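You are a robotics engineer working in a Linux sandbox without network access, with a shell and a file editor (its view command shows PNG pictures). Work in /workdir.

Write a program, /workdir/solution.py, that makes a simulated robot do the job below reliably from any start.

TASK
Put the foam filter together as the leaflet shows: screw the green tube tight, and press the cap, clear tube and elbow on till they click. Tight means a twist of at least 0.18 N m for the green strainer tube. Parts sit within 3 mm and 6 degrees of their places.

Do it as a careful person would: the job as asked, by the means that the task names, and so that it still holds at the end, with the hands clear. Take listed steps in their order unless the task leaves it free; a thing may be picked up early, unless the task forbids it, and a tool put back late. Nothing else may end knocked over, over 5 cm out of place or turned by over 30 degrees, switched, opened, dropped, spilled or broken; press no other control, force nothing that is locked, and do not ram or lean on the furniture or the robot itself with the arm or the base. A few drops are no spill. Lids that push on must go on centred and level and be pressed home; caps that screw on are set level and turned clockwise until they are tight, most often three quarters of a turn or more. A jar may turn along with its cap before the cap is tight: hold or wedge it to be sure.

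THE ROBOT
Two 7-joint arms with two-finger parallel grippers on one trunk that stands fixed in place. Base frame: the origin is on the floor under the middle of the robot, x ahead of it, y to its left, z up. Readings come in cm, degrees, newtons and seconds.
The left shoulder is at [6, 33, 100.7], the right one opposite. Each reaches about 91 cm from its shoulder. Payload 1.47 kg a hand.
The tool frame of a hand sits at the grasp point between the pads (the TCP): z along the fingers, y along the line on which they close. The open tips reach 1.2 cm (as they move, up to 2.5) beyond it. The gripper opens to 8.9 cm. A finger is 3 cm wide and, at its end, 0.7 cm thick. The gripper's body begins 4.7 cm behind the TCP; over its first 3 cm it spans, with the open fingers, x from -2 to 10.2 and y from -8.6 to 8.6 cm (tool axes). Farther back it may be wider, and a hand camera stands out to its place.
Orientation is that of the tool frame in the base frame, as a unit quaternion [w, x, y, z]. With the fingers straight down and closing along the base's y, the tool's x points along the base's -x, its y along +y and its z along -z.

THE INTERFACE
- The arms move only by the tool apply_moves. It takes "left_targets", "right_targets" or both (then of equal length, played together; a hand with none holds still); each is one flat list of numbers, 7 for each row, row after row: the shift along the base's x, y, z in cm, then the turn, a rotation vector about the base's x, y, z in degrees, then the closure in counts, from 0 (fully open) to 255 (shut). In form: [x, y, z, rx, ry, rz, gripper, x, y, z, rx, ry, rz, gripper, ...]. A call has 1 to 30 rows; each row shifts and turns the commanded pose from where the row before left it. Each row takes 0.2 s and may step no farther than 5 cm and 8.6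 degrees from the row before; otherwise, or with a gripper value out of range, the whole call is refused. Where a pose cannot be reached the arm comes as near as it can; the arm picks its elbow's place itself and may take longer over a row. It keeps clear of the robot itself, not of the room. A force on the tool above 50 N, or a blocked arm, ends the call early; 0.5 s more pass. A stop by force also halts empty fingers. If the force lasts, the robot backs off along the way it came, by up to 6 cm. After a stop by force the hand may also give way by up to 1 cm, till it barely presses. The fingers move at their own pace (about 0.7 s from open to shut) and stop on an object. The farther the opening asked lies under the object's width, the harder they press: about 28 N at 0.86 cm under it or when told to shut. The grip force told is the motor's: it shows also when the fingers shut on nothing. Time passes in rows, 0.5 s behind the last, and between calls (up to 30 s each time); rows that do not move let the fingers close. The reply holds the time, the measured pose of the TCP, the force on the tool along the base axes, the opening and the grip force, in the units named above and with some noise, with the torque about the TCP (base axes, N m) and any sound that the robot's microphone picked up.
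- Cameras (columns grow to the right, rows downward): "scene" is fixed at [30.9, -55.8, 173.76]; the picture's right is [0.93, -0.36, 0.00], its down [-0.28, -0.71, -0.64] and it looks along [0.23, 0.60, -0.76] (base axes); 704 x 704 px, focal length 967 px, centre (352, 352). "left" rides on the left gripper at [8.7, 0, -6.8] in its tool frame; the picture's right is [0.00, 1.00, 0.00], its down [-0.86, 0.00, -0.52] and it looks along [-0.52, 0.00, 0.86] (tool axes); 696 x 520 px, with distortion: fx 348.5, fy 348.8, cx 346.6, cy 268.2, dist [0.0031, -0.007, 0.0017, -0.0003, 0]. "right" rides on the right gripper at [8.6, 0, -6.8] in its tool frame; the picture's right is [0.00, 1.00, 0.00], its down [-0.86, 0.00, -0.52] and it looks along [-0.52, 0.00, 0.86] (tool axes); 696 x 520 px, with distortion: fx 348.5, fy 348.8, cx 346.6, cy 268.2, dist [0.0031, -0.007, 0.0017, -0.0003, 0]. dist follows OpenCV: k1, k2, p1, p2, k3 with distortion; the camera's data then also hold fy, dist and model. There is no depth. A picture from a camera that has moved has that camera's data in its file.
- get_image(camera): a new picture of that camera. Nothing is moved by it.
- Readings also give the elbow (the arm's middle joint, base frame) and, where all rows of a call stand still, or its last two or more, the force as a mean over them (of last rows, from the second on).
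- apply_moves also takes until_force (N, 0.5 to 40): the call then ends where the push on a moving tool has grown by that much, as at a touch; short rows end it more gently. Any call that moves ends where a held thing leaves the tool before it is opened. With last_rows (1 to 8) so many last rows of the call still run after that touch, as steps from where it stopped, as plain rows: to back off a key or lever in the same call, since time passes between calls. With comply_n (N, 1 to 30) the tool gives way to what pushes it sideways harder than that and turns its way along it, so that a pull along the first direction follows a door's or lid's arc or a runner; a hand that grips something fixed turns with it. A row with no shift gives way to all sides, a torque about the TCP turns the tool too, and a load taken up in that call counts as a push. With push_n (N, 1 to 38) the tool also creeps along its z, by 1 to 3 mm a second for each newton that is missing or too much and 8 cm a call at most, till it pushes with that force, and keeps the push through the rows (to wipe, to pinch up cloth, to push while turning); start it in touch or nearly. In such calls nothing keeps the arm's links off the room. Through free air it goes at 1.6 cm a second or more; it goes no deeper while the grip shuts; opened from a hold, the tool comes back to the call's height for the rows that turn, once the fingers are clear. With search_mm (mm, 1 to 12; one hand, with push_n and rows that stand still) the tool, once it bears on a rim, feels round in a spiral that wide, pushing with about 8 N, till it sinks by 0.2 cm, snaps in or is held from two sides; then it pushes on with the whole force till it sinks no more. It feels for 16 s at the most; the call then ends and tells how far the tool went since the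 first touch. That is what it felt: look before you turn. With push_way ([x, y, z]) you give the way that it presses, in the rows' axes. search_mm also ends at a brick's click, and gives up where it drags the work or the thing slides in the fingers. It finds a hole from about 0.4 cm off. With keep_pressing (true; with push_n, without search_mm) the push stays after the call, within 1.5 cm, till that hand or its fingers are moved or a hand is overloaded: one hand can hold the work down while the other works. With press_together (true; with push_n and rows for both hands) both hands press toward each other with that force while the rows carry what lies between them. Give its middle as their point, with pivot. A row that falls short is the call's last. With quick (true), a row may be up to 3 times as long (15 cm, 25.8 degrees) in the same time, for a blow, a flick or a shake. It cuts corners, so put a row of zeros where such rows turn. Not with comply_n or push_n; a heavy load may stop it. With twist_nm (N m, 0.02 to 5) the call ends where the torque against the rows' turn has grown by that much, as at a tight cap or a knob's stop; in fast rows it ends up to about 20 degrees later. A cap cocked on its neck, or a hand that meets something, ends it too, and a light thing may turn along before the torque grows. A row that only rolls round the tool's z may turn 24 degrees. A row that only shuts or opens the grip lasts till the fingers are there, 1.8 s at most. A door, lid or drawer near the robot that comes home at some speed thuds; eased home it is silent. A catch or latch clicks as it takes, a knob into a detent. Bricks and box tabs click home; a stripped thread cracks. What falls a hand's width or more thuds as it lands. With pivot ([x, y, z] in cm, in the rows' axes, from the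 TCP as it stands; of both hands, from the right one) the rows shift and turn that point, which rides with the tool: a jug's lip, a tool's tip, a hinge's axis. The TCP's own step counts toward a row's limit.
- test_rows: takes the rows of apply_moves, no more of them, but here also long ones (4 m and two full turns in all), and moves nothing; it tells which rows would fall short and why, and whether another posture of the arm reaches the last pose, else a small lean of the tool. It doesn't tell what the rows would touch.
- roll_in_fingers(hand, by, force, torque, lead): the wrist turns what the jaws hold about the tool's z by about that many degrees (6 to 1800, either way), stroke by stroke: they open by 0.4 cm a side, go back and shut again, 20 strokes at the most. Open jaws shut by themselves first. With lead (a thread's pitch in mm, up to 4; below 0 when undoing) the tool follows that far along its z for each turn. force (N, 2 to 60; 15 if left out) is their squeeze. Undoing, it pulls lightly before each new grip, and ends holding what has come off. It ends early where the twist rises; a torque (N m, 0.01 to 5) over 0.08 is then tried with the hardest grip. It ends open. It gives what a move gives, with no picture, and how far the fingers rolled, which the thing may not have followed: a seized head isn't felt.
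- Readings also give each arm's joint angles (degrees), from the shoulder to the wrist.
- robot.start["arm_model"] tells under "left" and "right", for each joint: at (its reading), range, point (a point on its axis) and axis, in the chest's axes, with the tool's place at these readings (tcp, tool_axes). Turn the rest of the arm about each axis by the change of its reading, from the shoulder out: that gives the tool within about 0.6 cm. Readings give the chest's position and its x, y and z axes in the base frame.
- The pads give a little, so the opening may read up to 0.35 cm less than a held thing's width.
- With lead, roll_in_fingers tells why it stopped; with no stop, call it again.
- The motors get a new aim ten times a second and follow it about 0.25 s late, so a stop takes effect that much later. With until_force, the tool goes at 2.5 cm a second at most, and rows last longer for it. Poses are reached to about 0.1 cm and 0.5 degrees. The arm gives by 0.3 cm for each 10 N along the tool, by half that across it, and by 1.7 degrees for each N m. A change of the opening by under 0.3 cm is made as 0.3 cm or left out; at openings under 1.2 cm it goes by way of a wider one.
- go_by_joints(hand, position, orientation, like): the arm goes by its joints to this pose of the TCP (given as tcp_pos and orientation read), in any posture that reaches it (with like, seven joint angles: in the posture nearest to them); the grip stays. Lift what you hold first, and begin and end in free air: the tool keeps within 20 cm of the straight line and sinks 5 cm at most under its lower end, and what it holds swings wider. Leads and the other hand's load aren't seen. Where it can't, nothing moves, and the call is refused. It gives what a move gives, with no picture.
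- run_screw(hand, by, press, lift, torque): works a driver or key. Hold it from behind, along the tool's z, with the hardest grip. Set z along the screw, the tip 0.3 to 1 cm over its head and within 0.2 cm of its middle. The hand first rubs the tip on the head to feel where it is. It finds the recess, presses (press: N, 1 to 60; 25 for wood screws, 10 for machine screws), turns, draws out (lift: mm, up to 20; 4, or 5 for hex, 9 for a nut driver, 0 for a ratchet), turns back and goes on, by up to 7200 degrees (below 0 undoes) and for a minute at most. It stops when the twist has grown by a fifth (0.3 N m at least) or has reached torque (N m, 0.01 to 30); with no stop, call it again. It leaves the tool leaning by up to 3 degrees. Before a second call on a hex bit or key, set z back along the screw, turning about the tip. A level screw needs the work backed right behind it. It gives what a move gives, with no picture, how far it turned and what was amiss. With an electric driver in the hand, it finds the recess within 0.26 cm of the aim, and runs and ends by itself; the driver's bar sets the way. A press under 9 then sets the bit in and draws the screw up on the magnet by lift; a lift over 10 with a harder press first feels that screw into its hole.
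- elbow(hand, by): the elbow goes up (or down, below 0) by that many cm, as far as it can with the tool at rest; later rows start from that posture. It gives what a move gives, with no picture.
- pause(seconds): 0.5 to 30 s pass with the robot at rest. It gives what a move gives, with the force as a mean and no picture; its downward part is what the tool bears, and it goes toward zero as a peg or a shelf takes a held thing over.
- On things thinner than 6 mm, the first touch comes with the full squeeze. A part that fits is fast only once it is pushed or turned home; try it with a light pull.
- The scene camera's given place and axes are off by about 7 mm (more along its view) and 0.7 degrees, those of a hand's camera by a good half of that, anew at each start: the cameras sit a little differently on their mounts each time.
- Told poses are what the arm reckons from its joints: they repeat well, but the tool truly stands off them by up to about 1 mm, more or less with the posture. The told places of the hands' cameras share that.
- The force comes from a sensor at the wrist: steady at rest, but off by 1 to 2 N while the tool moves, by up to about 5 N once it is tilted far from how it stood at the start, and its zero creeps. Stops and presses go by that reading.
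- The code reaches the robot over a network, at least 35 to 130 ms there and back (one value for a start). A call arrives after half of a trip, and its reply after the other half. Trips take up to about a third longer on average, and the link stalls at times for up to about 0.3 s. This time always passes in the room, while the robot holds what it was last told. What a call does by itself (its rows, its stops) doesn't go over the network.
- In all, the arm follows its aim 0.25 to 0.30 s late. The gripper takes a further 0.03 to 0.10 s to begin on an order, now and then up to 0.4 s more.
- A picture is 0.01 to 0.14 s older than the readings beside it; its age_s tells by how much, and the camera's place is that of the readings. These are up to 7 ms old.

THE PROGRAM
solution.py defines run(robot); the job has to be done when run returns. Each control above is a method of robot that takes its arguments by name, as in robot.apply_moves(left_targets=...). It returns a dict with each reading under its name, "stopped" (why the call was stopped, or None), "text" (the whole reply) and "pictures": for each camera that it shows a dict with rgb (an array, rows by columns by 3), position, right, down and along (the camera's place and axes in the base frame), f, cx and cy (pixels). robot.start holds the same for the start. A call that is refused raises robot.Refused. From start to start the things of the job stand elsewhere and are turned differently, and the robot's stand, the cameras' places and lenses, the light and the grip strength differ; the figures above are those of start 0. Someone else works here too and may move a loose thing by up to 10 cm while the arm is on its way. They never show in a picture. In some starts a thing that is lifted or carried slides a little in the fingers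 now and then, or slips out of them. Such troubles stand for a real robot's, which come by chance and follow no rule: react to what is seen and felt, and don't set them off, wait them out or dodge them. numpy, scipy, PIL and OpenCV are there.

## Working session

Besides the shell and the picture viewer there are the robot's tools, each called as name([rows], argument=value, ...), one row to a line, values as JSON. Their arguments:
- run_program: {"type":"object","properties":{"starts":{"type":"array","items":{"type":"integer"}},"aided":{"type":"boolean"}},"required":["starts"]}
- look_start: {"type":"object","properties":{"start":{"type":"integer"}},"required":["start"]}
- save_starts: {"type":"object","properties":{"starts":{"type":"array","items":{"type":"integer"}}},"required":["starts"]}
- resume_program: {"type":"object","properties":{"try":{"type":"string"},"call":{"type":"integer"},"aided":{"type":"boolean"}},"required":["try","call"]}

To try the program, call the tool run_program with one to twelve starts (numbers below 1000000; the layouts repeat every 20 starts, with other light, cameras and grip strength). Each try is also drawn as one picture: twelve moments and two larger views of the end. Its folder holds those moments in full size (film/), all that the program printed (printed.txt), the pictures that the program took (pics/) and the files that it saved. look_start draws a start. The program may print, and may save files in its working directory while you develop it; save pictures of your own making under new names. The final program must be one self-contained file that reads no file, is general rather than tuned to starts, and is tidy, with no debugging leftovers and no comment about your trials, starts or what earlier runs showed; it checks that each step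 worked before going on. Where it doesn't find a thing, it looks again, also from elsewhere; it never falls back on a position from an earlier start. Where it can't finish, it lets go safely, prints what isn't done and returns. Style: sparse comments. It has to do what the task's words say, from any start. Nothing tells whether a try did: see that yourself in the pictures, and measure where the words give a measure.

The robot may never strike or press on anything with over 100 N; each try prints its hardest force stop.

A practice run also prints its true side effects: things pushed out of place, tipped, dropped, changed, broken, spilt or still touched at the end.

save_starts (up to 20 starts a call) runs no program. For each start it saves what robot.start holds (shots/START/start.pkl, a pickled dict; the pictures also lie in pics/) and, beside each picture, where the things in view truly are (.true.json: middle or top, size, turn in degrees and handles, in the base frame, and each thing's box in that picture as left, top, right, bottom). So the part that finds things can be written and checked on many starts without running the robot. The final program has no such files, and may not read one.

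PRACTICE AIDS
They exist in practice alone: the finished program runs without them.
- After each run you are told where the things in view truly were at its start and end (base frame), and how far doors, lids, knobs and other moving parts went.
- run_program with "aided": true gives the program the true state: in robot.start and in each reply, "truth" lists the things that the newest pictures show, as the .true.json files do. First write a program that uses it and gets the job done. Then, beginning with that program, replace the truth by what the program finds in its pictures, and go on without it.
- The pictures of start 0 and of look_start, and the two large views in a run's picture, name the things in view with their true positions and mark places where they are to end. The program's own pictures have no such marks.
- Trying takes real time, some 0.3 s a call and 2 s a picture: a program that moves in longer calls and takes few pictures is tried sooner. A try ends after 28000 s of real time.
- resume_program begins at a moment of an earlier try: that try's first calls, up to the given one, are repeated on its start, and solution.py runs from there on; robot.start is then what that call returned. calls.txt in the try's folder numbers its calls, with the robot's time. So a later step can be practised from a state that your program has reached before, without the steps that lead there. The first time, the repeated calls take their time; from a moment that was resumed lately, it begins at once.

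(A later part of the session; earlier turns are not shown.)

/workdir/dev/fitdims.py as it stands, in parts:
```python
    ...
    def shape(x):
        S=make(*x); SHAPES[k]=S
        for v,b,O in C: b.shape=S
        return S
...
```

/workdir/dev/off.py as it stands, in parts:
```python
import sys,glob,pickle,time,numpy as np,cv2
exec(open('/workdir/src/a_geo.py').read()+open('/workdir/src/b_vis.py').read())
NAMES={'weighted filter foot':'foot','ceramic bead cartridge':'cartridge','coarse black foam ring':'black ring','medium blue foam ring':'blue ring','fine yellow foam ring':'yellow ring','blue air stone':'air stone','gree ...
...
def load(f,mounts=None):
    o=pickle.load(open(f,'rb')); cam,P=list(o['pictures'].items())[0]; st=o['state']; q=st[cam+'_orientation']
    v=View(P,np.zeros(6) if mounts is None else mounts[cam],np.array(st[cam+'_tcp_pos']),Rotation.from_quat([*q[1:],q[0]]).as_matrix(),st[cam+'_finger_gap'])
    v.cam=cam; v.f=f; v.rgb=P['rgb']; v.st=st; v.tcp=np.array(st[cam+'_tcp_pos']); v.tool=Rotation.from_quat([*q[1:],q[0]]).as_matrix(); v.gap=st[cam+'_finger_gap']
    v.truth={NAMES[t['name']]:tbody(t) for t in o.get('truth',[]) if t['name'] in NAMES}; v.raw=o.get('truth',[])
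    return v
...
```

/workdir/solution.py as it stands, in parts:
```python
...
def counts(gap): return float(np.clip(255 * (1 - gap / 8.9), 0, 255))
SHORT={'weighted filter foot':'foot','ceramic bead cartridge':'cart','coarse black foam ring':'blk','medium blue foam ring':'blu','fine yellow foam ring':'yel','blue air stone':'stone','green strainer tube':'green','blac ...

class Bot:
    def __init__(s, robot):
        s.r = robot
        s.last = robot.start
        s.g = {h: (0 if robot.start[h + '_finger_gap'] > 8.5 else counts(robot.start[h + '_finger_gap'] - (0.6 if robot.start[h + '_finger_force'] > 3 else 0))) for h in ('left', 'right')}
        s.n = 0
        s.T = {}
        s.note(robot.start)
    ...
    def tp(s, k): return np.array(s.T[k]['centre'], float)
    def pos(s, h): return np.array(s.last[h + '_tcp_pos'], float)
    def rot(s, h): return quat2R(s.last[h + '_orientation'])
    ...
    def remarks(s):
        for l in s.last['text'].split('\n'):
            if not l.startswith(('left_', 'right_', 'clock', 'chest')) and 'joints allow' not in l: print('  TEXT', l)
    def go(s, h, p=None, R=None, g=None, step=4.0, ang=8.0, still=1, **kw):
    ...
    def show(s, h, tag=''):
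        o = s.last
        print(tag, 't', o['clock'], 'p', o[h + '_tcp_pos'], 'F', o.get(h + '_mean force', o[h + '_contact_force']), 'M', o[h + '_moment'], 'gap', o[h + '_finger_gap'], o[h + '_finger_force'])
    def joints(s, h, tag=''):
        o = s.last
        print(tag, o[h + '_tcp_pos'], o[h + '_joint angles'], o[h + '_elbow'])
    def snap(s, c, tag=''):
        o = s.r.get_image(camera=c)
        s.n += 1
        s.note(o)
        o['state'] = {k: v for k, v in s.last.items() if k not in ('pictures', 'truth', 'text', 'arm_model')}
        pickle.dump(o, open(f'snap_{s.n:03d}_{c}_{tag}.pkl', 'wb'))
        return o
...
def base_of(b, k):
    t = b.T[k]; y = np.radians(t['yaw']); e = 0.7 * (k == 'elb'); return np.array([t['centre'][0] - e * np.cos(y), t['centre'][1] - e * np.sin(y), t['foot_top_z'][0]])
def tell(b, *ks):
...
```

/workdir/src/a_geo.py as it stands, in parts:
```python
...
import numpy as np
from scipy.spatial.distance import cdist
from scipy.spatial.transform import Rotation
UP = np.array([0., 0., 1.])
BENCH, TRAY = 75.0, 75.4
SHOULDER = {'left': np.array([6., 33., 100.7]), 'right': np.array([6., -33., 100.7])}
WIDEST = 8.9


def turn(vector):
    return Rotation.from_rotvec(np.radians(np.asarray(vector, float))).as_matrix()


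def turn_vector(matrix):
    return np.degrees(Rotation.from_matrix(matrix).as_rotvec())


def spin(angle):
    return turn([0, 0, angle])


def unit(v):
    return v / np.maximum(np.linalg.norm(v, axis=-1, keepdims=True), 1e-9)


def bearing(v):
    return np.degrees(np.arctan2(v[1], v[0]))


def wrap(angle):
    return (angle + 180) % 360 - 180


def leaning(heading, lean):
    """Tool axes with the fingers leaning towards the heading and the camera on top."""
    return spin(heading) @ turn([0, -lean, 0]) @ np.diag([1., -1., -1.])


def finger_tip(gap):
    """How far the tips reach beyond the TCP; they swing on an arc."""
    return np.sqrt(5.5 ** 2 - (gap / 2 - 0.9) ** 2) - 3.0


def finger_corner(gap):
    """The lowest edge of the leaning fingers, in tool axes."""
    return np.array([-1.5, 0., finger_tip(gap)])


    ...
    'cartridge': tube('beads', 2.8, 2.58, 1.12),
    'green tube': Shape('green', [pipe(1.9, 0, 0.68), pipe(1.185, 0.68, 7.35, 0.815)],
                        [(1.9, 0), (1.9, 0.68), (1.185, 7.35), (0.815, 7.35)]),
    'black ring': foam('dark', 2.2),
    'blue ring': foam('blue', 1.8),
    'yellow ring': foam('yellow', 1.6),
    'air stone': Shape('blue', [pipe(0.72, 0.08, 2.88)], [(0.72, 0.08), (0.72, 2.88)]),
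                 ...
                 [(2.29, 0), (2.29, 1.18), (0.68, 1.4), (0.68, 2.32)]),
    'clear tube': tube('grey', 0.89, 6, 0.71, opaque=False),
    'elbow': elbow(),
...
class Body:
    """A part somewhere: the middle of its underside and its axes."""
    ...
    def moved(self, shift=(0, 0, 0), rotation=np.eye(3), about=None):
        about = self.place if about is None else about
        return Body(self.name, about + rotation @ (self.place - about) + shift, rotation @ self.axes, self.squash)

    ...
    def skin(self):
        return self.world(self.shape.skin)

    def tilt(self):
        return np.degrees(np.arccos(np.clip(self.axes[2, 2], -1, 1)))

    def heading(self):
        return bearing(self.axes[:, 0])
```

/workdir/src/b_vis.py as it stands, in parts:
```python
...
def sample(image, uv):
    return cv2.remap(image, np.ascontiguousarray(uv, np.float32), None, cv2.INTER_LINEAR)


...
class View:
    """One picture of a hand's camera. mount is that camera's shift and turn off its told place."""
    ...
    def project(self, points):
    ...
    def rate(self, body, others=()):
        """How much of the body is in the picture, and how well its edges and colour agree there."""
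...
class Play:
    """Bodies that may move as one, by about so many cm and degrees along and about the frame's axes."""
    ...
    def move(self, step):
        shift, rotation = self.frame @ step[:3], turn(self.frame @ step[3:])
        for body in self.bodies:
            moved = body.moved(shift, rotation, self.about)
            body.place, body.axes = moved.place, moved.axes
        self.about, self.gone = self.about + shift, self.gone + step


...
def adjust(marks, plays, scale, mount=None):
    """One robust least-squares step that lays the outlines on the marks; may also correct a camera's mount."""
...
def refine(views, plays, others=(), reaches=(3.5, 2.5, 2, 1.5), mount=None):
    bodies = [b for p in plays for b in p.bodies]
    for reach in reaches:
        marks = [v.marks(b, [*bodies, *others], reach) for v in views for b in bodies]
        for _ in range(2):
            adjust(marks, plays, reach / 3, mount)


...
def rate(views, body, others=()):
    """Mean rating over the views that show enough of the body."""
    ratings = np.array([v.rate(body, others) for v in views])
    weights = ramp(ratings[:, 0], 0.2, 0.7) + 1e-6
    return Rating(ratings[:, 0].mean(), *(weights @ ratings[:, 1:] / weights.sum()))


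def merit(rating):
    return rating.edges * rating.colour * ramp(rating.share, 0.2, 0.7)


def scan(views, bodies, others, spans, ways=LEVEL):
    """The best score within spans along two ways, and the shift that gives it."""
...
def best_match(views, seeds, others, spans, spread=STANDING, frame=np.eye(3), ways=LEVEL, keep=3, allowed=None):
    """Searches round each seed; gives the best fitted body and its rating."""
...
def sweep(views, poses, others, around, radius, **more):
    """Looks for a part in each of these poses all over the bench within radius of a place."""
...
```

```bash
cd /workdir && cat > src/c_arm.py <<'E'


# ---------------------------------------------------------------- the arms

class Trouble(Exception):
    """Something isn't as the step needs it."""


class Pose(namedtuple('Pose', 'tcp tool')):
    def shifted(self, shift):
        return Pose(self.tcp + shift, self.tool)

    def turned(self, rotation, about):
        return Pose(about + rotation @ (self.tcp - about), rotation @ self.tool)

    def forward(self):
        return unit(np.cross(UP, self.tool[:, 1]))

    def towards(self, other, share):
        rotation = turn(share * turn_vector(other.tool @ self.tool.T))
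        return Pose(self.tcp + share * (other.tcp - self.tcp), rotation @ self.tool)


def corner_at(point, heading, lean, gap):
    tool = leaning(heading, lean)
    return Pose(point - tool @ finger_corner(gap), tool)


def looking_at(point, distance, heading, lean):
    tool = leaning(heading, lean)
    return Pose(point - tool @ (CAMERA + distance * SIGHT), tool)


def hand_balls(gap):
    """Balls that fill the hand and wrist: x, y, z in tool axes, and radius."""
    inner, tip = gap / 2, finger_tip(gap)
    finger = [(x, inner + 0.4, tip - z, 0.45) for x in (-1.1, 0, 1.1) for z in (0.4, 1.2, 2.0, 3.0)]
    finger += [(x, inner + 1.1, tip - z, 0.7) for x in (-0.6, 0.6) for z in (1.6, 2.8)]
    finger += [(0, inner + 1.3, tip - 4.6, 1.4), (0, inner / 2 + 2.6, -5, 1.8), (0, 2, -7.5, 2.8), (0, 2, -11, 3)]
    body = [(-3.2, 0, -9.5, 1.8), (-3.2, 0, -12, 1.8), (9.3, 0, -8, 2.8), (5.5, 0, -12, 1.5),
            (0, 0, -16, 4.5), (0, 0, -21, 4.5), (0, 0, -27, 5.5), (-7.6, 0, -24.7, 7)]
    return np.vstack([finger, np.array(finger) * [1, -1, 1, 1], body])


def room(pose, gap, points, load=None):
    """The least distance of the hand, and of its load (points in tool axes), from these points."""
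    balls = hand_balls(gap)
    if load is not None:
        balls = np.vstack([balls, np.column_stack([load, np.full(len(load), 0.2)])])
    centres, radii = pose.tcp + balls[:, :3] @ pose.tool.T, balls[:, 3]
    over_trays = (centres[:, 2] - radii)[radii > 1.5].min() - TRAY_RIM
    return min((cdist(centres, points) - radii[:, None]).min(initial=99), over_trays)


class Hand:
    def __init__(self, robot, side):
        self.robot, self.side, self.shoulder = robot, side, SHOULDER[side]
        self.mount, self.opening, self.heard = np.zeros(6), WIDEST, ''
        self.load = None
        self.read(robot.start)
        self.aim = self.pose

    def read(self, reply):
        def reading(name):
            return np.array(reply[f'{self.side}_{name}'], float)

        self.pose = Pose(reading('tcp_pos'), Rotation.from_quat(np.roll(reading('orientation'), -1)).as_matrix())
        self.force = reading('mean force' if f'{self.side}_mean force' in reply else 'contact_force')
        self.moment, self.joints = reading('moment'), reading('joint angles')
        self.gap, self.squeeze = float(reading('finger_gap')), float(reading('finger_force'))
        self.stopped = reply.get('stopped') or ''
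        self.heard += ''.join(line for line in reply.get('text', '').split('\n') if line.startswith('heard'))

    def follow(self, poses, pace=4., swing=8., still=1, **limits):
        """Leads the aim through the poses; tells whether nothing stopped it."""
        rows = []
        for pose in poses:
            step = np.concatenate([pose.tcp - self.aim.tcp, turn_vector(pose.tool @ self.aim.tool.T)])
            count = int(np.ceil(max(np.linalg.norm(step[:3]) / pace, np.linalg.norm(step[3:]) / swing, 0.5)))
            rows += [step / count] * count
            self.aim = pose
        rows += [np.zeros(6)] * still
        for first in range(0, len(rows), 30):
            reply = self.robot.apply_moves(**self.targets(rows[first:first + 30]), **limits)
            self.read(reply)
            if self.stopped or 'out of reach' in reply['text']:
                self.aim = self.pose
                if not self.stopped:
                    raise Trouble(f'the {self.side} arm fell short')
                return False
        return True

    def targets(self, rows):
        closure = np.clip(255 * (1 - self.opening / WIDEST), 0, 255)
        return {f'{self.side}_targets': [float(x) for row in rows for x in (*row, closure)]}

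    def go(self, *poses, **how):
        """A move that begins in free air."""
        self.aim = self.pose
        return self.follow(poses, **how)

    def reaches(self, poses):
        steps = [np.concatenate([b.tcp - a.tcp, turn_vector(b.tool @ a.tool.T)])
                 for a, b in zip([self.pose, *poses], poses)]
        return f'{self.side} hand would fall short' not in self.robot.test_rows(**self.targets(steps))

    def grip(self, opening):
        self.opening = opening
        self.follow([], still=3)

    def feel(self):
        self.follow([], still=3)
        return self.force

    def lower(self, height, force=4., pace=0.3):
        """Goes straight down to a height of the TCP, past light touches; tells how much is missing."""
        for _ in range(8):
            before = self.pose.tcp[2]
            if self.follow([self.aim.shifted((height - self.aim.tcp[2]) * UP)], pace, until_force=force):
                break
            if self.pose.tcp[2] > before - 0.08:
                break
        return self.pose.tcp[2] - height

    def bearing_down(self, pose, depth):
        """The aim at which the springy arm pushes straight down from this pose."""
        out = pose.tcp - self.shoulder
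        slope = 0.05 - out[2] / np.linalg.norm(out[:2])
        return pose.shifted(-depth * (UP + slope * unit(out * [1, 1, 0])))

    def heading_to(self, point):
        return bearing(point - self.shoulder)

    def strain(self, pose):
        """How awkward a pose is for the arm; up to about 1 is easy."""
        wrist = np.linalg.norm(pose.tcp - 24.7 * pose.tool[:, 2] - self.shoulder)
        askew = wrap(bearing(pose.forward()) - self.heading_to(pose.tcp))
        return (max(wrist - 62, 0) / 5) ** 2 + (max(33 - wrist, 0) / 5) ** 2 + (askew / 60) ** 2

    def home(self):
        """High and to its own side, overlooking the bench, with the elbow up."""
        pose = looking_at(self.shoulder + [50, 0, 16.3], 0, 0, 27)
        if np.linalg.norm(self.pose.tcp - pose.tcp) > 1:
            quaternion = np.roll(Rotation.from_matrix(pose.tool).as_quat(), 1)
            self.read(self.robot.go_by_joints(hand=self.side, position=pose.tcp.tolist(),
                                              orientation=quaternion.tolist(), like=[0, -10, 0, 110, 0, 60, 0]))
            self.aim = self.pose

    def view(self):
        picture = self.robot.get_image(camera=self.side)['pictures'][self.side]
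        return View(picture, self.mount, *self.pose, self.gap)

    def hold(self, body):
        """Notes where a held part is, in tool axes."""
        tool = self.pose.tool
        self.load = Body(body.name, tool.T @ (body.place - self.pose.tcp), tool.T @ body.axes, body.squash)

    def held(self, pose=None):
        tcp, tool = pose or self.pose
        return self.load.moved(tcp, tool, np.zeros(3))
E
python3 - <<'E'
import re
s=open('/workdir/src/a_geo.py').read()
s=s.replace("BENCH, TRAY = 75.0, 75.4\n","BENCH, TRAY, TRAY_RIM = 75.0, 75.4, 76.5\n")
s=s.replace("WIDEST = 8.9\n","WIDEST = 8.9\nCAMERA, SIGHT = np.array([8.7, 0., -6.8]), np.array([-0.52, 0., 0.86])\n")
open('/workdir/src/a_geo.py','w').write(s)
E
python3 - <<'E'
import json,glob,numpy as np
SH={'l':np.array([6,33]),'r':np.array([6,-33])}
for s in range(20):
    T={}
    for f in glob.glob(f'/workdir/shots/{s}/pics/*.true.json'):
        for t in json.load(open(f))['things']: T[t['name']]=t
    o=''
    for n,h in (('weighted filter foot','l'),('weighted filter foot','r'),('ceramic bead cartridge','l'),('medium blue foam ring','l'),('coarse black foam ring','l'),('green strainer tube','r'),('black filter cap','r'),('black outlet elbow','r')):
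        if n in T:
            d=np.array(T[n]['centre'][:2])-SH[h]; o+=' %s/%s %3.0f %4.0f |'%(n.split()[-1][:4],h,np.hypot(*d),np.degrees(np.arctan2(d[1],d[0])))
        else: o+=' '*17+'|'
    print('%2d'%s,o,T.get('black outlet elbow',{}).get('yaw'))
E
```

```text
 0  foot/l  66  -13 | foot/r  82   39 | cart/l  65   10 | ring/l  55   11 | ring/l  54    0 | tube/r  71   22 | cap/r  61   26 | elbo/r  58   15 | 2.0
 1  foot/l  60  -27 | foot/r  66   36 | cart/l  53    3 | ring/l  43    1 | ring/l  47  -12 | tube/r  54   21 | cap/r  43   26 | elbo/r  41   10 | 2.0
 2  foot/l  78  -25 | foot/r  78   25 | cart/l  70   -0 | ring/l  59   -1 | ring/l  61  -11 | tube/r  68   11 | cap/r  57   14 | elbo/r  56    2 | -1.0
 3  foot/l  53  -20 | foot/r  69   44 | cart/l  52   12 | ring/l  42   14 | ring/l  41   -0 | tube/r  57   24 | cap/r  47   30 | elbo/r  43   16 | 0.0
 4  foot/l  71  -30 | foot/r  69   26 | cart/l  64   -2 | ring/l  53   -3 | ring/l  55  -13 | tube/r  62   13 | cap/r  51   16 | elbo/r  50    3 | 0.0
 5  foot/l  75  -21 | foot/r  81   29 | cart/l  65    1 | ring/l  55   -0 | ring/l  58  -11 | tube/r  67   10 | cap/r  56   13 | elbo/r  54    2 | -5.0
 6  foot/l  69  -29 | foot/r  68   28 | cart/l  62   -7 | ring/l  52   -7 | ring/l  53  -18 | tube/r  61    5 | cap/r  50    6 | elbo/r  51   -7 | 2.0
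 7  foot/l  56  -15 | foot/r  75   44 | cart/l  56   11 | ring/l  46   12 | ring/l  46   -1 | tube/r  65   29 | cap/r  55   35 | elbo/r  50   24 | 1.0
 8  foot/l  58  -24 | foot/r  68   39 | cart/l  61    3 | ring/l  50    4 | ring/l  50   -8 | tube/r  58   16 | cap/r  47   20 | elbo/r  45    5 | 1.0
 9  foot/l  66  -39 | foot/r  57   26 | cart/l  54  -10 | ring/l  45  -16 | ring/l  51  -26 | tube/r  52    4 | cap/r  40    6 | elbo/r  41  -10 | -3.0
10  foot/l  67  -31 | foot/r  65   28 | cart/l  52   -8 | ring/l  42  -12 | ring/l  47  -24 | tube/r  52    6 | cap/r  40    7 | elbo/r  41   -9 | 1.0
11  foot/l  57  -12 | foot/r  78   44 | cart/l  57   15 | ring/l  47   19 | ring/l  44    6 | tube/r  61   25 | cap/r  50   30 | elbo/r  47   17 | 2.0
12  foot/l  53  -26 | foot/r  64   42 | cart/l  47    5 | ring/l  37    6 | ring/l  38  -10 | tube/r  49   20 | cap/r  39   25 | elbo/r  36    8 | 2.0
13  foot/l  68  -31 | foot/r  67   28 | cart/l  60   -4 | ring/l  50   -6 | ring/l  53  -18 | tube/r  57   14 | cap/r  46   16 | elbo/r  45    2 | 3.0
14  foot/l  58  -40 | foot/r  53   33 | cart/l  46   -9 | ring/l  36  -13 | ring/l  40  -28 | tube/r  47   10 | cap/r  36   13 | elbo/r  35   -5 | -1.0
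15  foot/l  67  -29 | foot/r  68   29 | cart/l  62    2 | ring/l  52    4 | ring/l  50   -7 | tube/r  59   15 | cap/r  48   18 | elbo/r  46    4 | 1.0
16  foot/l  54  -31 | foot/r  60   39 | cart/l  47   -2 | ring/l  36   -1 | ring/l  37  -17 | tube/r  49   18 | cap/r  38   23 | elbo/r  36    5 | 2.0
17  foot/l  68  -20 | foot/r  77   33 | cart/l  65    2 | ring/l  55    2 | ring/l  56   -8 | tube/r  63   17 | cap/r  53   21 | elbo/r  50    8 | 0.0
18  foot/l  53  -25 | foot/r  65   42 | cart/l  52    7 | ring/l  42   11 | ring/l  40   -4 | tube/r  49   20 | cap/r  39   27 | elbo/r  35   10 | -2.0
19  foot/l  73  -27 | foot/r  73   27 | cart/l  65   -1 | ring/l  55   -1 | ring/l  56  -12 | tube/r  68   16 | cap/r  58   20 | elbo/r  55    9 | -2.0
```

```bash
cd /workdir && cat >> src/b_vis.py <<'E'


def nipple_bearing(views, cap):
    """Where the cap's small air nipple stands; it shows as a dark spot on the top."""
    angles = np.arange(0, 360, 2.)
    spot = np.array([(1.74 + x, y, z) for x, y in ((0.17, 0), (0, 0.17), (-0.17, 0), (0, -0.17)) for z in (1.4, 1.6)])
    points = cap.place + np.array([spot @ spin(a).T for a in angles])
    darkness = np.zeros(len(angles))
    for view in views:
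        uv = view.project(points)
        light = np.log(sample(view.image, uv).mean((1, 2)) + 3)
        darkness += (median_filter(light, 25, mode='wrap') - light) * (sample(view.free, uv).min(1) > 0.99)
    return angles[gaussian_filter1d(darkness, 2, mode='wrap').argmax()]
E
sed -i 's/^from scipy.spatial.distance import cdist/from scipy.ndimage import gaussian_filter1d, median_filter\nfrom scipy.spatial.distance import cdist/' src/a_geo.py
cat > /tmp/t5.py <<'E'
exec(open('/workdir/dev/off.py').read())
M=pickle.load(open('/tmp/m13.pkl','rb'))
MM=pickle.load(open('/tmp/mounts.pkl','rb'))
def one(V):
    T=V[0].truth['cap']; b,r=best_match(V,[T],[],(.3,.3)); return wrap(nipple_bearing(V,b)-T.heading()).round(0)
print([one([load('runs/'+f+'.pkl',M)]) for f in ['008_start13/snap_021_right_cap_pre','008_start13/snap_022_right_cap_held','008_start13/snap_023_right_cap_over','008_start13/snap_024_right_done','009_start13/snap_002_right_loose']])
for d in sorted(glob.glob('runs/010_*')):
    V=[load(glob.glob(d+f'/snap_{k}*')[0],MM[d]) for k in ('006','007')]
    print(one(V[:1]),one(V[1:]),one(V))
E
python3 /tmp/t5.py
```

```text
[np.float64(-1.0), np.float64(-1.0), np.float64(-1.0), np.float64(0.0), np.float64(0.0)]
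0.0 4.0 2.0
0.0 8.0 2.0
-1.0 5.0 1.0
0.0 4.0 0.0
-1.0 5.0 1.0
-1.0 5.0 1.0
```

```bash
cd /workdir && python3 - <<'E'
s=open('src/c_arm.py').read()
s=s.replace('''def corner_at(point, heading, lean, gap):
    tool = leaning(heading, lean)
    return Pose(point - tool @ finger_corner(gap), tool)
''','''def corner_at(point, heading, lean, gap):
    tool = leaning(heading, lean)
    return Pose(point - tool @ finger_corner(gap), tool)
''')
s=s.replace("body = [(-3.2, 0, -9.5, 1.8),","body = [(0, 0, -7.2, 2.5), (-3.2, 0, -9.5, 1.8),")
old=s[s.index("    def home(self):"):s.index("    def view(self):")]
new='''    def overlook(self):
        """A pose high on the hand's own side from which its camera sees half the bench."""
        return looking_at(self.shoulder + [50, 0, 16], 0, 0, 27)

    def untwist(self):
        """Goes to the overlook by the joints, with the elbow up."""
        tcp, tool = self.overlook()
        quaternion = np.roll(Rotation.from_matrix(tool).as_quat(), 1)
        self.read(self.robot.go_by_joints(hand=self.side, position=tcp.tolist(), orientation=quaternion.tolist(),
                                          like=[0, -10, 0, 110, 0, 60, 0]))

    def twisted(self):
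        return abs(self.joints[[0, 2, 4, 6]]).max() > 110

'''
s=s.replace(old,new)
open('src/c_arm.py','w').write(s)
E
cat > src/d_job.py <<'E'


# ---------------------------------------------------------------- the job

# hold: height of the grip on the part; release, seat: its underside over the bench when let go and when home.
Step = namedtuple('Step', 'name width hold squeeze carrier release seat')
STEPS = [
    Step('cartridge', 5.5, 0.4, 0.3, 'foot', 2.0, 2.0),
    Step('green tube', 2.37, 3.2, 1.0, 'foot', 5.05, 4.6),
    Step('black ring', 5.53, 0.3, 0.33, 'green tube', 5.6, 5.4),
    Step('blue ring', 5.53, 0.3, 0.33, 'green tube', 7.8, 7.6),
    Step('yellow ring', 5.53, 0.3, 0.33, 'green tube', 9.6, 9.4),
    Step('air stone', 1.44, 1.6, 0.35, 'green tube', 10.9, 8.2),
    Step('cap', 4.55, 0.3, 0.5, 'green tube', 11.2, 11.1),
    Step('clear tube', 1.79, 2.5, 0.8, 'cap', 12.6, 12.5),
    Step('elbow', 2.37, 0.3, 0.9, 'clear tube', 17.5, 17.4),
]
# Where the fingers' edges press a part home: their opening and their height on the part.
PRESSES = {'cap': (1.9, 1.4), 'clear tube': (0.8, 6.0), 'elbow': (1.8, 1.25)}
LEANS = (40, 30, 20, 10, 50)
SKEWS = np.arange(-70, 71, 10)
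ON_A_TOP = (1, 1, 0.3, 0.05, 0.05, 10)
SURE = 0.28
TIGHT = 0.25


def gripping(step, place, heading, lean):
    pose = corner_at(place + step.hold * UP, heading, lean, step.width)
    return pose.shifted(-max(1 - lean / 40, 0) * pose.forward())


def resting(name, place):
    """The ways a part may stand at a place."""
    place = [*place[:2], BENCH if name == 'foot' else TRAY]
    return [Body(name, place, spin(a)) for a in ([0] if SHAPES[name].round else range(0, 360, 30))]


def skins(bodies):
    return np.vstack([np.empty((0, 3))] + [b.skin() for b in bodies])


def effort(hand, pose, gap, points):
    return hand.strain(pose) + 4 * max(1.5 - room(pose, gap, points), 0) ** 2


def easiest(hand, pose_at, gap, points, headings):
    """The least effort, and the heading that takes it."""
    return min((effort(hand, pose_at(h), gap, points), h) for h in headings)


class Job:
    def __init__(self, robot):
        self.hands = [Hand(robot, side) for side in SHOULDER]
        self.loose, self.seated, self.axis = {}, [], None
        self.spout = None

    # ------------------------------------------------------------ what is where

    def on_axis(self, height):
        return np.array([*self.axis[:2], BENCH + height])

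    def stack(self):
        if self.axis is None:
            return []
        heights = [('foot', 0)] + [(s.name, s.seat) for s in self.seated]
        return [Body(name, self.on_axis(height), spin(self.spout or 0)) for name, height in heights]

    def top(self):
        return skins(self.stack())[:, 2].max()

    def bodies(self, but=()):
        return [b for b in [*self.stack(), *self.loose.values()] if b.name not in but]

    def note(self, body):
        if body.name == 'foot':
            self.axis = body.place
        else:
            self.loose[body.name] = body

    # ------------------------------------------------------------ getting about

    def travel(self, hand, goal):
        """Moves to the goal over whatever stands in between."""
        points, start = skins(self.bodies()), hand.pose
        load = hand.load.skin() if hand.load else None

        def space(pose):
            return room(pose, max(hand.gap, hand.opening), points, load)

        needed = min(1.7, space(start), space(goal)) - 0.2
        for height in np.arange(min(start.tcp[2], goal.tcp[2]), 110, 2):
            a, b = (p.shifted(max(height - p.tcp[2], 0) * UP) for p in (start, goal))
            if all(space(a.towards(b, share)) > needed for share in np.linspace(0, 1, 30)):
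                break
        corners = [p for p, end in ((a, start), (b, goal)) if p.tcp[2] > end.tcp[2] for _ in range(2)]
        if not hand.go(*corners, goal, pace=3 if hand.load else 4):
            raise Trouble(f'the {hand.side} hand was stopped on its way')

    def park(self, hand):
        if np.linalg.norm(hand.pose.tcp - hand.overlook().tcp) > 1:
            self.travel(hand, hand.overlook())
        if hand.twisted():
            hand.untwist()

    def use(self, hand):
        for other in self.hands:
            if other is not hand or (hand.twisted() and not hand.load):
                self.park(other)
        return hand

    def peer(self, hand, hover):
        """Pictures from a little way back and from the hover pose, where the hand stays."""
        views = []
        for pose in (hover.shifted(UP - 6.5 * hover.forward()), hover):
            self.travel(hand, pose)
            views.append(hand.view())
        return views

    def look_round(self, hand, point, sights):
        views = []
        for distance, skew, lean in sights:
            heading = hand.heading_to(point) + skew * np.sign(hand.shoulder[1])
            self.travel(hand, looking_at(point, distance, heading, lean))
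            views.append(hand.view())
        return views

    def nearest_hand(self, point):
        return min(self.hands, key=lambda h: np.linalg.norm(h.shoulder - point))

    def stance(self, pose_at, gap, but=()):
        """The easiest hand, heading and lean for work at the stack."""
        points, options = skins(self.bodies(but)), []
        for hand in self.hands:
            away = 0.5 * (np.linalg.norm((hand.pose.tcp - self.axis)[:2]) > 12)
            for rank, lean in enumerate(LEANS):
                cost, heading = easiest(hand, lambda h: pose_at(h, lean), gap, points, hand.heading_to(self.axis) + SKEWS)
                options.append((cost + away + 0.2 * rank, hand, heading, lean))
        _, hand, heading, lean = min(options, key=lambda o: o[0])
        return self.use(hand), heading, lean

    # ------------------------------------------------------------ finding

    def survey(self):
        """Finds the parts from above, and corrects each camera's mount on them."""
        for hand in self.hands:
            hand.untwist()
        overviews = {hand: hand.view() for hand in self.hands}
        for name in ('foot', 'black ring', 'blue ring', 'yellow ring', 'cartridge', 'green tube', 'air stone', 'cap', 'elbow'):
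            found = [sweep([view], resting(name, view.eye), self.bodies(), view.eye + [6, 0, 0], 33, spread=(1, 1, 0.5, 0.05, 0.05, 10))
                     for view in overviews.values()]
            body, rating = max(found, key=lambda f: merit(f[1]))
            if merit(rating) > SURE:
                self.note(body)
        sightings = {}
        for hand in self.hands:
            near = sorted(self.bodies(), key=lambda b: np.linalg.norm(b.place - hand.shoulder))[:4]
            if not near:
                raise Trouble('no part is in sight')
            centre = np.median([b.place for b in near], axis=0)
            views = [overviews[hand], *self.look_round(self.use(hand), centre, [(27, 40, 12), (25, -40, 38)])]
            self.calibrate(hand, views)
            sightings[hand] = views
        fittings = [b.place for b in self.loose.values() if b.name in ('green tube', 'air stone', 'cap', 'elbow')]
        if fittings:
            centre = np.median(fittings, axis=0)
            body, rating = sweep(sightings[self.nearest_hand(centre)], resting('clear tube', centre), self.bodies(), centre, 14)
            if merit(rating) > SURE:
                self.note(body)
        for name in SHAPES:
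            if name not in [b.name for b in self.bodies()]:
                self.seek(name)

    def calibrate(self, hand, views):
        """Shifts and turns the camera on its mount till its views agree on where the parts are."""
        bodies = [b for b in self.bodies() if b.shape.opaque]
        marks = []
        for view in views:
            for body in bodies:
                if view.rate(body, bodies).share > 0.6 and np.linalg.norm(body.place - view.eye) < 52:
                    match, rating = best_match([view], [body], bodies, (2.2, 2.2), (1, 1, 0.5, 0.05, 0.05, 10))
                    if merit(rating) > SURE:
                        marks.append(view.marks(match, bodies, 2)._replace(body=body))
        seen = [b for b in bodies if any(m.body is b for m in marks)]
        for body in seen:
            body.place[2] = resting(body.name, body.place)[0].place[2]
        plays = [Play([b], (1, 1, 0.01, 0.05, 0.05, 0.01 if b.shape.round else 10)) for b in seen]
        for scale in (20, 8, 3, 1.5, 1):
            adjust(marks, plays, scale, hand.mount)
        refine(views, plays, reaches=(2, 1.5, 1.5), mount=hand.mount)
        for body in seen:
            self.note(body)

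    def seek(self, name):
        """Looks for a part round its last place, then along the bench."""
        last = [b.place for b in self.bodies() if b.name == name]
        others = self.bodies([name] if name != 'foot' else [b.name for b in self.stack()])
        known = np.array([b.place for b in self.bodies()])
        ends = known[known[:, 1].argmin()], known[known[:, 1].argmax()]
        along = [ends[0] + share * (ends[1] - ends[0]) for share in (0, 0.5, 1)]
        for centre in [*last, *along]:
            centre = np.array([*centre[:2], TRAY])
            hand = self.use(self.nearest_hand(centre))
            views = self.look_round(hand, centre, [(30, 30, 20), (29, -30, 40)])
            body, rating = sweep(views, resting(name, centre), others, centre, 15, spread=ON_A_TOP)
            if merit(rating) > SURE:
                return self.note(body)
        raise Trouble(f'the {name} is nowhere to be seen')

    def find_stack(self, views, carrier, beside=()):
        """Lays the stack, and then the part that carries the next one, on the pictures."""
        stack, others = self.stack(), [*self.loose.values(), *beside]
        play = Play(stack, (1, 1, 0.01, 0.05, 0.05, 0.01))
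        play.move(np.concatenate([scan(views, stack, others, (1.5, 1.5))[1], np.zeros(3)]))
        refine(views, [play], others)
        if merit(rate(views, stack[0], [*stack, *others])) < SURE:
            return False
        body = next(b for b in stack if b.name == carrier)
        refine(views, [Play([body], (0.05, 0.05, 0.01, 0.05, 0.05, 0.01))], [*stack, *others], (2, 1.5))
        self.axis = body.place
        return True

    def find_load(self, hand, view):
        """Sees how the part lies in the fingers."""
        seed, forward = hand.held(), hand.pose.forward()
        frame = np.column_stack([forward, np.cross(UP, forward), UP])
        seeds = [seed.moved(rotation=turn(a * frame[:, 1]), about=hand.pose.tcp - 2 * UP) for a in (0, -10, 10)]
        body, rating = best_match([view], seeds, [], (1, 1), (0.3, 0.1, 0.3, 1, 5, 1), frame, [forward, UP])
        if merit(rating) < SURE / 2 or hand.gap < hand.opening + 0.1 * body.shape.opaque - 0.2:
            hand.load = None
            self.note(resting(seed.name, seed.place)[0])
            raise Trouble(f'the {seed.name} is no longer in the fingers')
        hand.hold(body)

    # ------------------------------------------------------------ picking up and putting on

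    def plan(self, step):
        """The hand, headings and lean that suit both the part's place and the stack."""
        body, gap = self.loose[step.name], step.width + 1.5
        around = skins(self.bodies([step.name]))
        beside = skins(b for b in self.loose.values() if b is not body)
        seat, options = self.on_axis(step.release), []
        for hand in self.hands:
            froms = hand.heading_to(body.place) + SKEWS if body.shape.round else [body.heading()]
            tos = hand.heading_to(seat) + SKEWS if body.shape.round or self.spout is None else [self.spout]
            for rank, lean in enumerate(LEANS):
                taking, heading = easiest(hand, lambda h: gripping(step, body.place, h, lean), gap, around, froms)
                putting, last = easiest(hand, lambda h: gripping(step, seat, h, lean), gap, beside, tos)
                options.append((taking + putting + 0.2 * rank, hand, heading, lean, last))
        return min(options, key=lambda o: o[0])[1:]

    def pick(self, step):
        for _ in range(5):
            body = self.loose[step.name]
            hand, heading, lean, _ = self.plan(step)
            self.use(hand).opening = step.width + 2.2
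            rise = (body.shape.height - step.hold + 1.8) * UP
            views = self.peer(hand, gripping(step, body.place, heading, lean).shifted(rise))
            found, rating = best_match(views, resting(step.name, body.place), self.bodies(), (2, 2), ON_A_TOP)
            if merit(rating) < SURE:
                self.seek(step.name)
                continue
            self.note(found)
            askew = 0 if found.shape.round else wrap(found.heading() - heading)
            if np.linalg.norm(found.place - body.place) > 1.2 or abs(askew) > 12:
                continue
            grasp = gripping(step, found.place, heading + askew, lean)
            hand.opening = step.width + 1.5
            hand.go(grasp.shifted(rise))
            if hand.lower(grasp.tcp[2], pace=0.5) < 0.3:
                hand.go(grasp)
                hand.grip(step.width - step.squeeze)
                if abs(hand.gap - step.width) < 0.4:
                    return self.lift(hand, found)
                hand.grip(step.width + 1.5)
            hand.go(grasp.shifted(rise))
        raise Trouble(f'the {step.name} could not be gripped')

    def lift(self, hand, body):
        del self.loose[body.name]
        if 'ring' in body.name:
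            squash = np.diag([1, (hand.gap + 0.05) / (2 * body.shape.radius), 1])
            body = Body(body.name, body.place, spin(bearing(hand.pose.forward())), squash)
        hand.hold(body)
        hand.follow([hand.aim.shifted(3.2 * UP)], pace=0.8)
        self.find_load(hand, hand.view())
        return hand

    def presenting(self, hand, heading, place):
        """The pose that holds the load upright with its underside at a place."""
        body, pose = hand.held(), hand.pose
        if body.tilt() > 2:
            pose = pose.turned(turn(body.tilt() * unit(np.cross(body.axes[:, 2], UP))), body.place)
        pose = pose.turned(spin(heading - bearing(pose.forward())), body.place)
        return pose.shifted(place - body.place)

    def put_on(self, hand, step):
        headings = hand.heading_to(self.axis) + SKEWS if hand.load.shape.round else [self.spout]
        _, heading = easiest(hand, lambda h: self.presenting(hand, h, self.on_axis(step.release)),
                             step.width + 1.5, skins(self.loose.values()), headings)

        def above(gap):
            return self.presenting(hand, heading, self.on_axis(self.top() - BENCH + gap))

        for _ in range(4):
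            hover = above(1.8)
            self.travel(hand, hover.shifted(UP - 6.5 * hover.forward()))
            view = hand.view()
            self.find_load(hand, view)
            if not self.find_stack([view], step.carrier, [hand.held()]):
                self.seek('foot')
                continue
            self.travel(hand, above(1.8))
            self.find_load(hand, hand.view())
            hand.go(above(0.8))
            hand.go(above(0.7))
            target = self.presenting(hand, heading, self.on_axis(step.release - 0.2))
            if hand.lower(target.tcp[2]) < 0.75:
                hand.grip(step.width + 1.3)
                hand.load = None
                self.seated.append(step)
                hand.go(hand.pose.shifted((self.top() + 1.5 - BENCH - step.release - step.hold) * UP), pace=2)
                return
            hand.go(above(1.8), pace=1)
        raise Trouble(f'the {step.name} does not go on')

    def inspect(self, step):
        """Looks at the stack; gives the newest part as it sits there, and the pictures."""
        top = self.top() + 1.8 - BENCH
        hand, heading, lean = self.stance(lambda h, lean: corner_at(self.on_axis(top), h, lean, WIDEST), WIDEST)
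        hand.opening = WIDEST
        views = self.peer(hand, corner_at(self.on_axis(top), heading, lean, WIDEST))
        if not self.find_stack(views, step.carrier):
            raise Trouble('the foot is not where it was')
        seed = self.stack()[-1]
        body, rating = best_match(views, [seed], self.bodies(), (0.3, 0.8), (0.2, 0.2, 0.4, 3, 3, 0.01 if seed.shape.round else 10),
                                  ways=[hand.pose.forward(), UP])
        if merit(rating) < SURE / 2:
            raise Trouble(f'the {step.name} is not on the stack')
        return body, views

    # ------------------------------------------------------------ making fast

    def sweep_round(self, step, place):
        """The hand and lean with the widest easy swing round the stack, and that swing's ends."""
        points, options = skins(self.loose.values()), []
        for hand in self.hands:
            for rank, lean in enumerate(LEANS[:3]):
                headings = hand.heading_to(place) + np.arange(-50, 51, 10)
                costs = np.array([effort(hand, gripping(step, place, h, lean), step.width + 1.3, points) for h in headings])
                for low in range(len(headings)):
                    for high in range(low + 2, len(headings)):
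                        away = 0.2 * (np.linalg.norm((hand.pose.tcp - place)[:2]) > 12)
                        cost = costs[low:high + 1].max() + 20 / (high - low) + 0.2 * rank + away
                        options.append((cost, hand, lean, headings[low], headings[high]))
        _, hand, lean, low, high = min(options, key=lambda o: o[0])
        return self.use(hand), lean, low, high

    def straddle(self, hand, step, pose):
        """Brings the open fingers down on both sides of the stack."""
        hand.opening = step.width + 1.3
        self.travel(hand, pose.shifted((self.top() + 1.8 - BENCH - step.seat - step.hold) * UP))
        if hand.lower(pose.tcp[2], pace=0.5) > 0.3:
            raise Trouble(f'the fingers do not get round the {step.name}')
        hand.go(pose)

    def withdraw(self, hand, opening):
        hand.grip(opening)
        corner = hand.pose.tcp + hand.pose.tool @ finger_corner(opening)
        hand.go(hand.pose.shifted(max(self.top() + 1.8 - corner[2], 0) * UP), pace=2)

    def screw(self, step):
        """Turns the tube clockwise, stroke by stroke, bearing down so that the foot stays put."""
        place = self.on_axis(step.seat + 0.2)
        hand, lean, low, high = self.sweep_round(step, place)

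        def arc(first, last, depth):
            headings = np.linspace(first, last, int(abs(last - first) / 7.9) + 2)[1:]
            return [hand.bearing_down(gripping(step, place, h, lean), depth) for h in headings]

        def twist():
            return hand.moment[2] + np.cross(hand.pose.tcp - place, hand.force)[2] / 100

        def stroke():
            hand.follow(arc(high, high, 0.7))
            return hand.follow(arc(high, low, 0.7), twist_nm=0.12)

        def tighten(depth):
            hand.follow(arc(high, high, depth), pace=0.5)
            idle = np.mean([twist() for _ in range(4) if hand.feel() is not None])
            reached = 0
            for heading in high - np.arange(1, 12):
                hand.follow(arc(heading, heading, depth), still=0)
                reached += twist() - idle > TIGHT
                if reached == 2:
                    return True
            return False

        self.straddle(hand, step, gripping(step, place, high, lean))
        free, depth, turned = True, 1.4, 0
        while turned < 2000 and depth < 2.9:
            hand.grip(step.width - step.squeeze)
            if free:
                free, tight = stroke(), False
            else:
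                tight, free, depth = tighten(depth), True, depth + 0.25
            heading = high + wrap(bearing(hand.pose.forward()) - high)
            turned += high - heading
            hand.follow(arc(heading, heading, 0), pace=0.7)
            if tight:
                return self.withdraw(hand, step.width + 1.3)
            hand.grip(step.width + 1.3)
            hand.follow(arc(heading, high, 0), still=0)
        self.withdraw(hand, step.width + 1.3)
        raise Trouble('the green tube does not get tight')

    def turn_cap(self, step, angle):
        place = self.on_axis(step.release)
        hand, lean, low, high = self.sweep_round(step, place)
        strokes = int(abs(angle) / (high - low)) + 1
        first, last = (low + high) / 2 + np.array([-0.5, 0.5]) * angle / strokes
        arc = [gripping(step, place, h, lean) for h in np.linspace(first, last, int(abs(last - first) / 7.9) + 2)]
        self.straddle(hand, step, arc[0])
        for stroke in range(strokes):
            if stroke:
                hand.grip(step.width + 1.3)
                hand.follow(arc[::-1])
            hand.grip(step.width - step.squeeze)
            hand.follow(arc)
        self.withdraw(hand, step.width + 1.3)

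    def press(self, step, body):
        """Pushes the part straight down, harder and harder, till it clicks."""
        opening, height = PRESSES[step.name]
        point = self.on_axis(step.seat + height + 0.35)
        if step.name == 'elbow':
            hand, heading, lean = self.use(self.nearest_hand(point)), self.spout, 40
            hand, heading, lean = self.stance(lambda _, lean: corner_at(point, self.spout, lean, opening), opening, [b.name for b in self.stack()])
            pose = corner_at(point, self.spout, lean, opening)
            self.straddle(hand, step, pose)
            hand.grip(opening)
        else:
            hand, heading, lean = self.stance(lambda h, lean: corner_at(point, h, lean, opening), opening, [b.name for b in self.stack()])
            pose = corner_at(point, heading, lean, opening)
            self.travel(hand, pose.shifted(2.5 * UP))
            hand.grip(opening)
            hand.go(pose.shifted(1.3 * UP))
            hand.lower(pose.tcp[2])
        idle, hand.heard = hand.feel(), ''
        pose, depth, push = hand.aim, 0, np.zeros(3)
        while 'snap' not in hand.heard and push[2] < 40 and depth < 5.5:
            if push[2] < 2:
                pose = pose.shifted(-0.25 * UP)
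                depth += 0.01
            else:
                depth += 0.5
            pose = pose.shifted(push * [1, 1, 0] / 30 * (abs(push[:2]).max() > 1))
            if not hand.follow([hand.bearing_down(pose, depth)], still=3) or pose.tcp[2] < hand.pose.tcp[2] - 1.5:
                break
            push = hand.force - idle
        hand.follow([hand.bearing_down(hand.pose, 0.25)], pace=0.7)
        if step.name == 'elbow':
            hand.grip(step.width + 1.3)
        hand.follow([hand.pose.shifted(0.3 * UP)])
        self.withdraw(hand, hand.opening)
        return 'snap' in hand.heard

    # ------------------------------------------------------------ the steps

    def fit(self, step):
        self.put_on(self.pick(step), step)
        body, views = self.inspect(step)
        if step.name == 'green tube':
            self.screw(step)
            self.inspect(step)
        if step.name == 'cap':
            wanted = self.plan(STEPS[-1])[-1]
            for _ in range(2):
                angle = wrap(wanted - nipple_bearing(views, body))
                if abs(angle) < 10:
                    break
                self.turn_cap(step, angle)
                body, views = self.inspect(step)
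        if step.name in PRESSES:
            for _ in range(3):
                clicked = self.press(step, body)
                body, views = self.inspect(step)
                if clicked:
                    break
            else:
                raise Trouble(f'the {step.name} does not click')
        if step.name == 'cap':
            self.spout = nipple_bearing(views, body)


def run(robot):
    job = Job(robot)
    try:
        job.survey()
        for step in STEPS:
            job.fit(step)
        print('The filter is put together.')
    except Trouble as trouble:
        print('Not done:', trouble)
    for hand in job.hands:
        job.park(hand)
E
cat > dev/hooks.py <<'E'


# ================= dev hooks
import pickle, time, traceback
np.set_printoptions(precision=2, suppress=True, linewidth=220)
_N = {'weighted filter foot':'foot','ceramic bead cartridge':'cartridge','coarse black foam ring':'black ring','medium blue foam ring':'blue ring','fine yellow foam ring':'yellow ring','blue air stone':'air stone','green strainer tube':'green tube','black filter cap':'cap','clear lift tube':'clear tube','black outlet elbow':'elbow'}
class _D: log = None; n = 0; calls = 0; clock = 0; T = {}; fresh = set(); state = {}; depth = 0; job = None; tag = ''
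def L(*a):
    if _D.log is None: _D.log = open('log.txt', 'w')
    print('%5.0f c%d' % (_D.clock, _D.calls), ' ' * _D.depth, *a, file=_D.log, flush=True)
def _true(k):
    t = _D.T[k]; p = np.array([*t['centre'][:2], t['foot_top_z'][0]])
    return p - (spin(t['yaw']) @ [0.7, 0, 0] if k == 'elbow' else 0)
def _fmt(x):
    if isinstance(x, Body):
        s = f'<{x.name} {x.place} t{x.tilt():.1f}' + ('' if x.shape.round else f' h{x.heading():.0f}')
        if x.name in _D.T: s += f' ERR{"" if x.name in _D.fresh else "?"} {x.place - _true(x.name)} T{_D.T[x.name]["tilt"]}' + (f' H{_D.T[x.name]["yaw"]}' if x.name in ('cap', 'elbow') else '')
        return s + '>'
    if isinstance(x, Rating): return 'R%s' % np.array(x)
    if isinstance(x, Step): return x.name
    if isinstance(x, Hand): return x.side
    if isinstance(x, View): return 'v%d' % x.n
    if isinstance(x, Pose): return f'P{x.tcp}'
    if isinstance(x, (list, tuple)): return '(' + ' '.join(_fmt(y) for y in x) + ')'
    if isinstance(x, (float, np.floating)): return '%.2f' % x
    if callable(x): return ''
    return str(x)
class _Robot:
    def __init__(s, r): s.r = r; s.start = r.start; s.Refused = r.Refused; _D.state = r.start; _D.clock = r.start.get('clock', 0)
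    def __getattr__(s, k):
        def call(**kw):
            o = getattr(s.r, k)(**kw); _D.calls += 1
            if 'clock' in o: _D.clock = o['clock']; _D.state = o
            if k == 'get_image':
                _D.n += 1; _D.fresh = set()
                for t in o.get('truth', []):
                    if t['name'] in _N:
                        n = _N[t['name']]; old = _D.T.get(n); _D.T[n] = t; _D.fresh.add(n)
                        if old and _D.job and (n in _D.job.loose or n == 'foot') and np.linalg.norm(np.subtract(old['centre'], t['centre'])) > 0.25: L('!! MOVED', n, old['centre'], t['centre'], t['foot_top_z'], 'tilt', t['tilt'], 'yaw', old['yaw'], t['yaw'])
                d = dict(o); d['state'] = {a: b for a, b in _D.state.items() if a not in ('pictures', 'truth', 'text', 'arm_model')}
                if _D.job: d['mounts'] = {h.side: h.mount.copy() for h in _D.job.hands}
                pic = dict(d['pictures'][kw['camera']]); pic['png'] = cv2.imencode('.png', pic.pop('rgb'))[1]; d['pictures'] = {kw['camera']: pic}
                pickle.dump(d, open(f'snap_{_D.n:03d}_{kw["camera"]}_{_D.tag}.pkl', 'wb'))
            else:
                for l in o.get('text', '').split('\n'):
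                    if not l.startswith(('left_', 'right_', 'clock', 'chest')) and 'joints allow' not in l: L('TEXT', l[:170])
                if _D.tag in ('press', 'screw', 'lower') and k == 'apply_moves':
                    h = 'left' if 'left_targets' in kw else 'right'
                    L('  .', o[h + '_tcp_pos'], 'F', o.get(h + '_mean force', o[h + '_contact_force']), 'Mz', o[h + '_moment'][2], 'gap', o[h + '_finger_gap'], o[h + '_finger_force'])
            return o
        return call
def _trace(owner, name, args=True, before=False, after=None):
    f = owner[name] if isinstance(owner, dict) else getattr(owner, name)
    def g(*a, **kw):
        shown = _fmt(a[0 if isinstance(owner, dict) else 1:]) if args else ''
        if before: L(name, shown)
        tag, _D.tag = _D.tag, (name if before or name == 'lower' else _D.tag); _D.depth += 1; t = time.process_time()
        try: r = f(*a, **kw)
        except Trouble as e: L('TROUBLE in', name, e); raise
        finally: _D.depth -= 1; _D.tag = tag
        t = time.process_time() - t
        if not before or r is not None or after: L(name, '' if before else shown, '->', _fmt(r), after(a) if after else '', '%.1fs' % t if t > 1 else '')
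        return r
    if isinstance(owner, dict): owner[name] = g
    else: setattr(owner, name, g)
_view = Hand.view
def _v(s):
    v = _view(s); v.n = _D.n; return v
Hand.view = _v
_init = Job.__init__
def _i(s, r): _init(s, r); _D.job = s
Job.__init__ = _i
for _n in ('fit', 'survey', 'pick', 'put_on', 'inspect', 'screw', 'press', 'turn_cap', 'seek', 'recover'):
    if hasattr(Job, _n): _trace(Job, _n, before=True)
for _n in ('plan', 'stance', 'sweep_round'): _trace(Job, _n, args=False)
_trace(Job, 'calibrate', after=lambda a: str(a[1].mount) + ' ' + ' '.join(_fmt(b) for b in a[0].bodies()))
_trace(Job, 'find_stack', args=False, after=lambda a: _fmt([b for b in a[0].stack() if b.name == a[2]]))
_trace(Hand, 'lower'); _trace(Hand, 'untwist', after=lambda a: str(a[0].joints))
_trace(Hand, 'grip', after=lambda a: f'gap {a[0].gap} {a[0].squeeze} J{a[0].joints.round()}')
_bm = best_match
def best_match(views, *a, **kw):
    r = _bm(views, *a, **kw); L('match', _fmt(views), _fmt(r)); return r
_trace(globals(), 'nipple_bearing', args=False)
_run = run
def run(robot):
    try: _run(_Robot(robot))
    except Exception: L(traceback.format_exc()); raise
    finally: L('END', {k: (t['centre'], t['foot_top_z'][0], t['tilt'], t['yaw']) for k, t in _D.T.items()})
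E
cat > build.sh <<'E'
#!/bin/sh
cd /workdir
if [ "$1" = dev ]; then cat src/[a-z]_*.py dev/hooks.py $2 > solution.py; else cat src/[a-z]_*.py > solution.py; fi
python3 -m py_compile solution.py && wc -l solution.py
E
chmod +x build.sh; ./build.sh dev; python3 -c "
import pickle
s=pickle.load(open('shots/3/start.pkl','rb')); print([k for k in s])
"; python3 -m pyflakes solution.py 2>&1 | head
```

```text
1237 solution.py
['stopped', 'text', 'clock', 'left_tcp_pos', 'left_orientation', 'left_contact_force', 'left_moment', 'left_finger_gap', 'left_finger_force', 'left_joint angles', 'left_elbow', 'right_tcp_pos', 'right_orientation', 'right_contact_force', 'right_moment', 'right_finger_gap', 'right_finger_force', 'right_joint angles', 'right_elbow', 'chest position', 'chest axes', 'pictures', 'arm_model']
python3.13: No module named pyflakes
```

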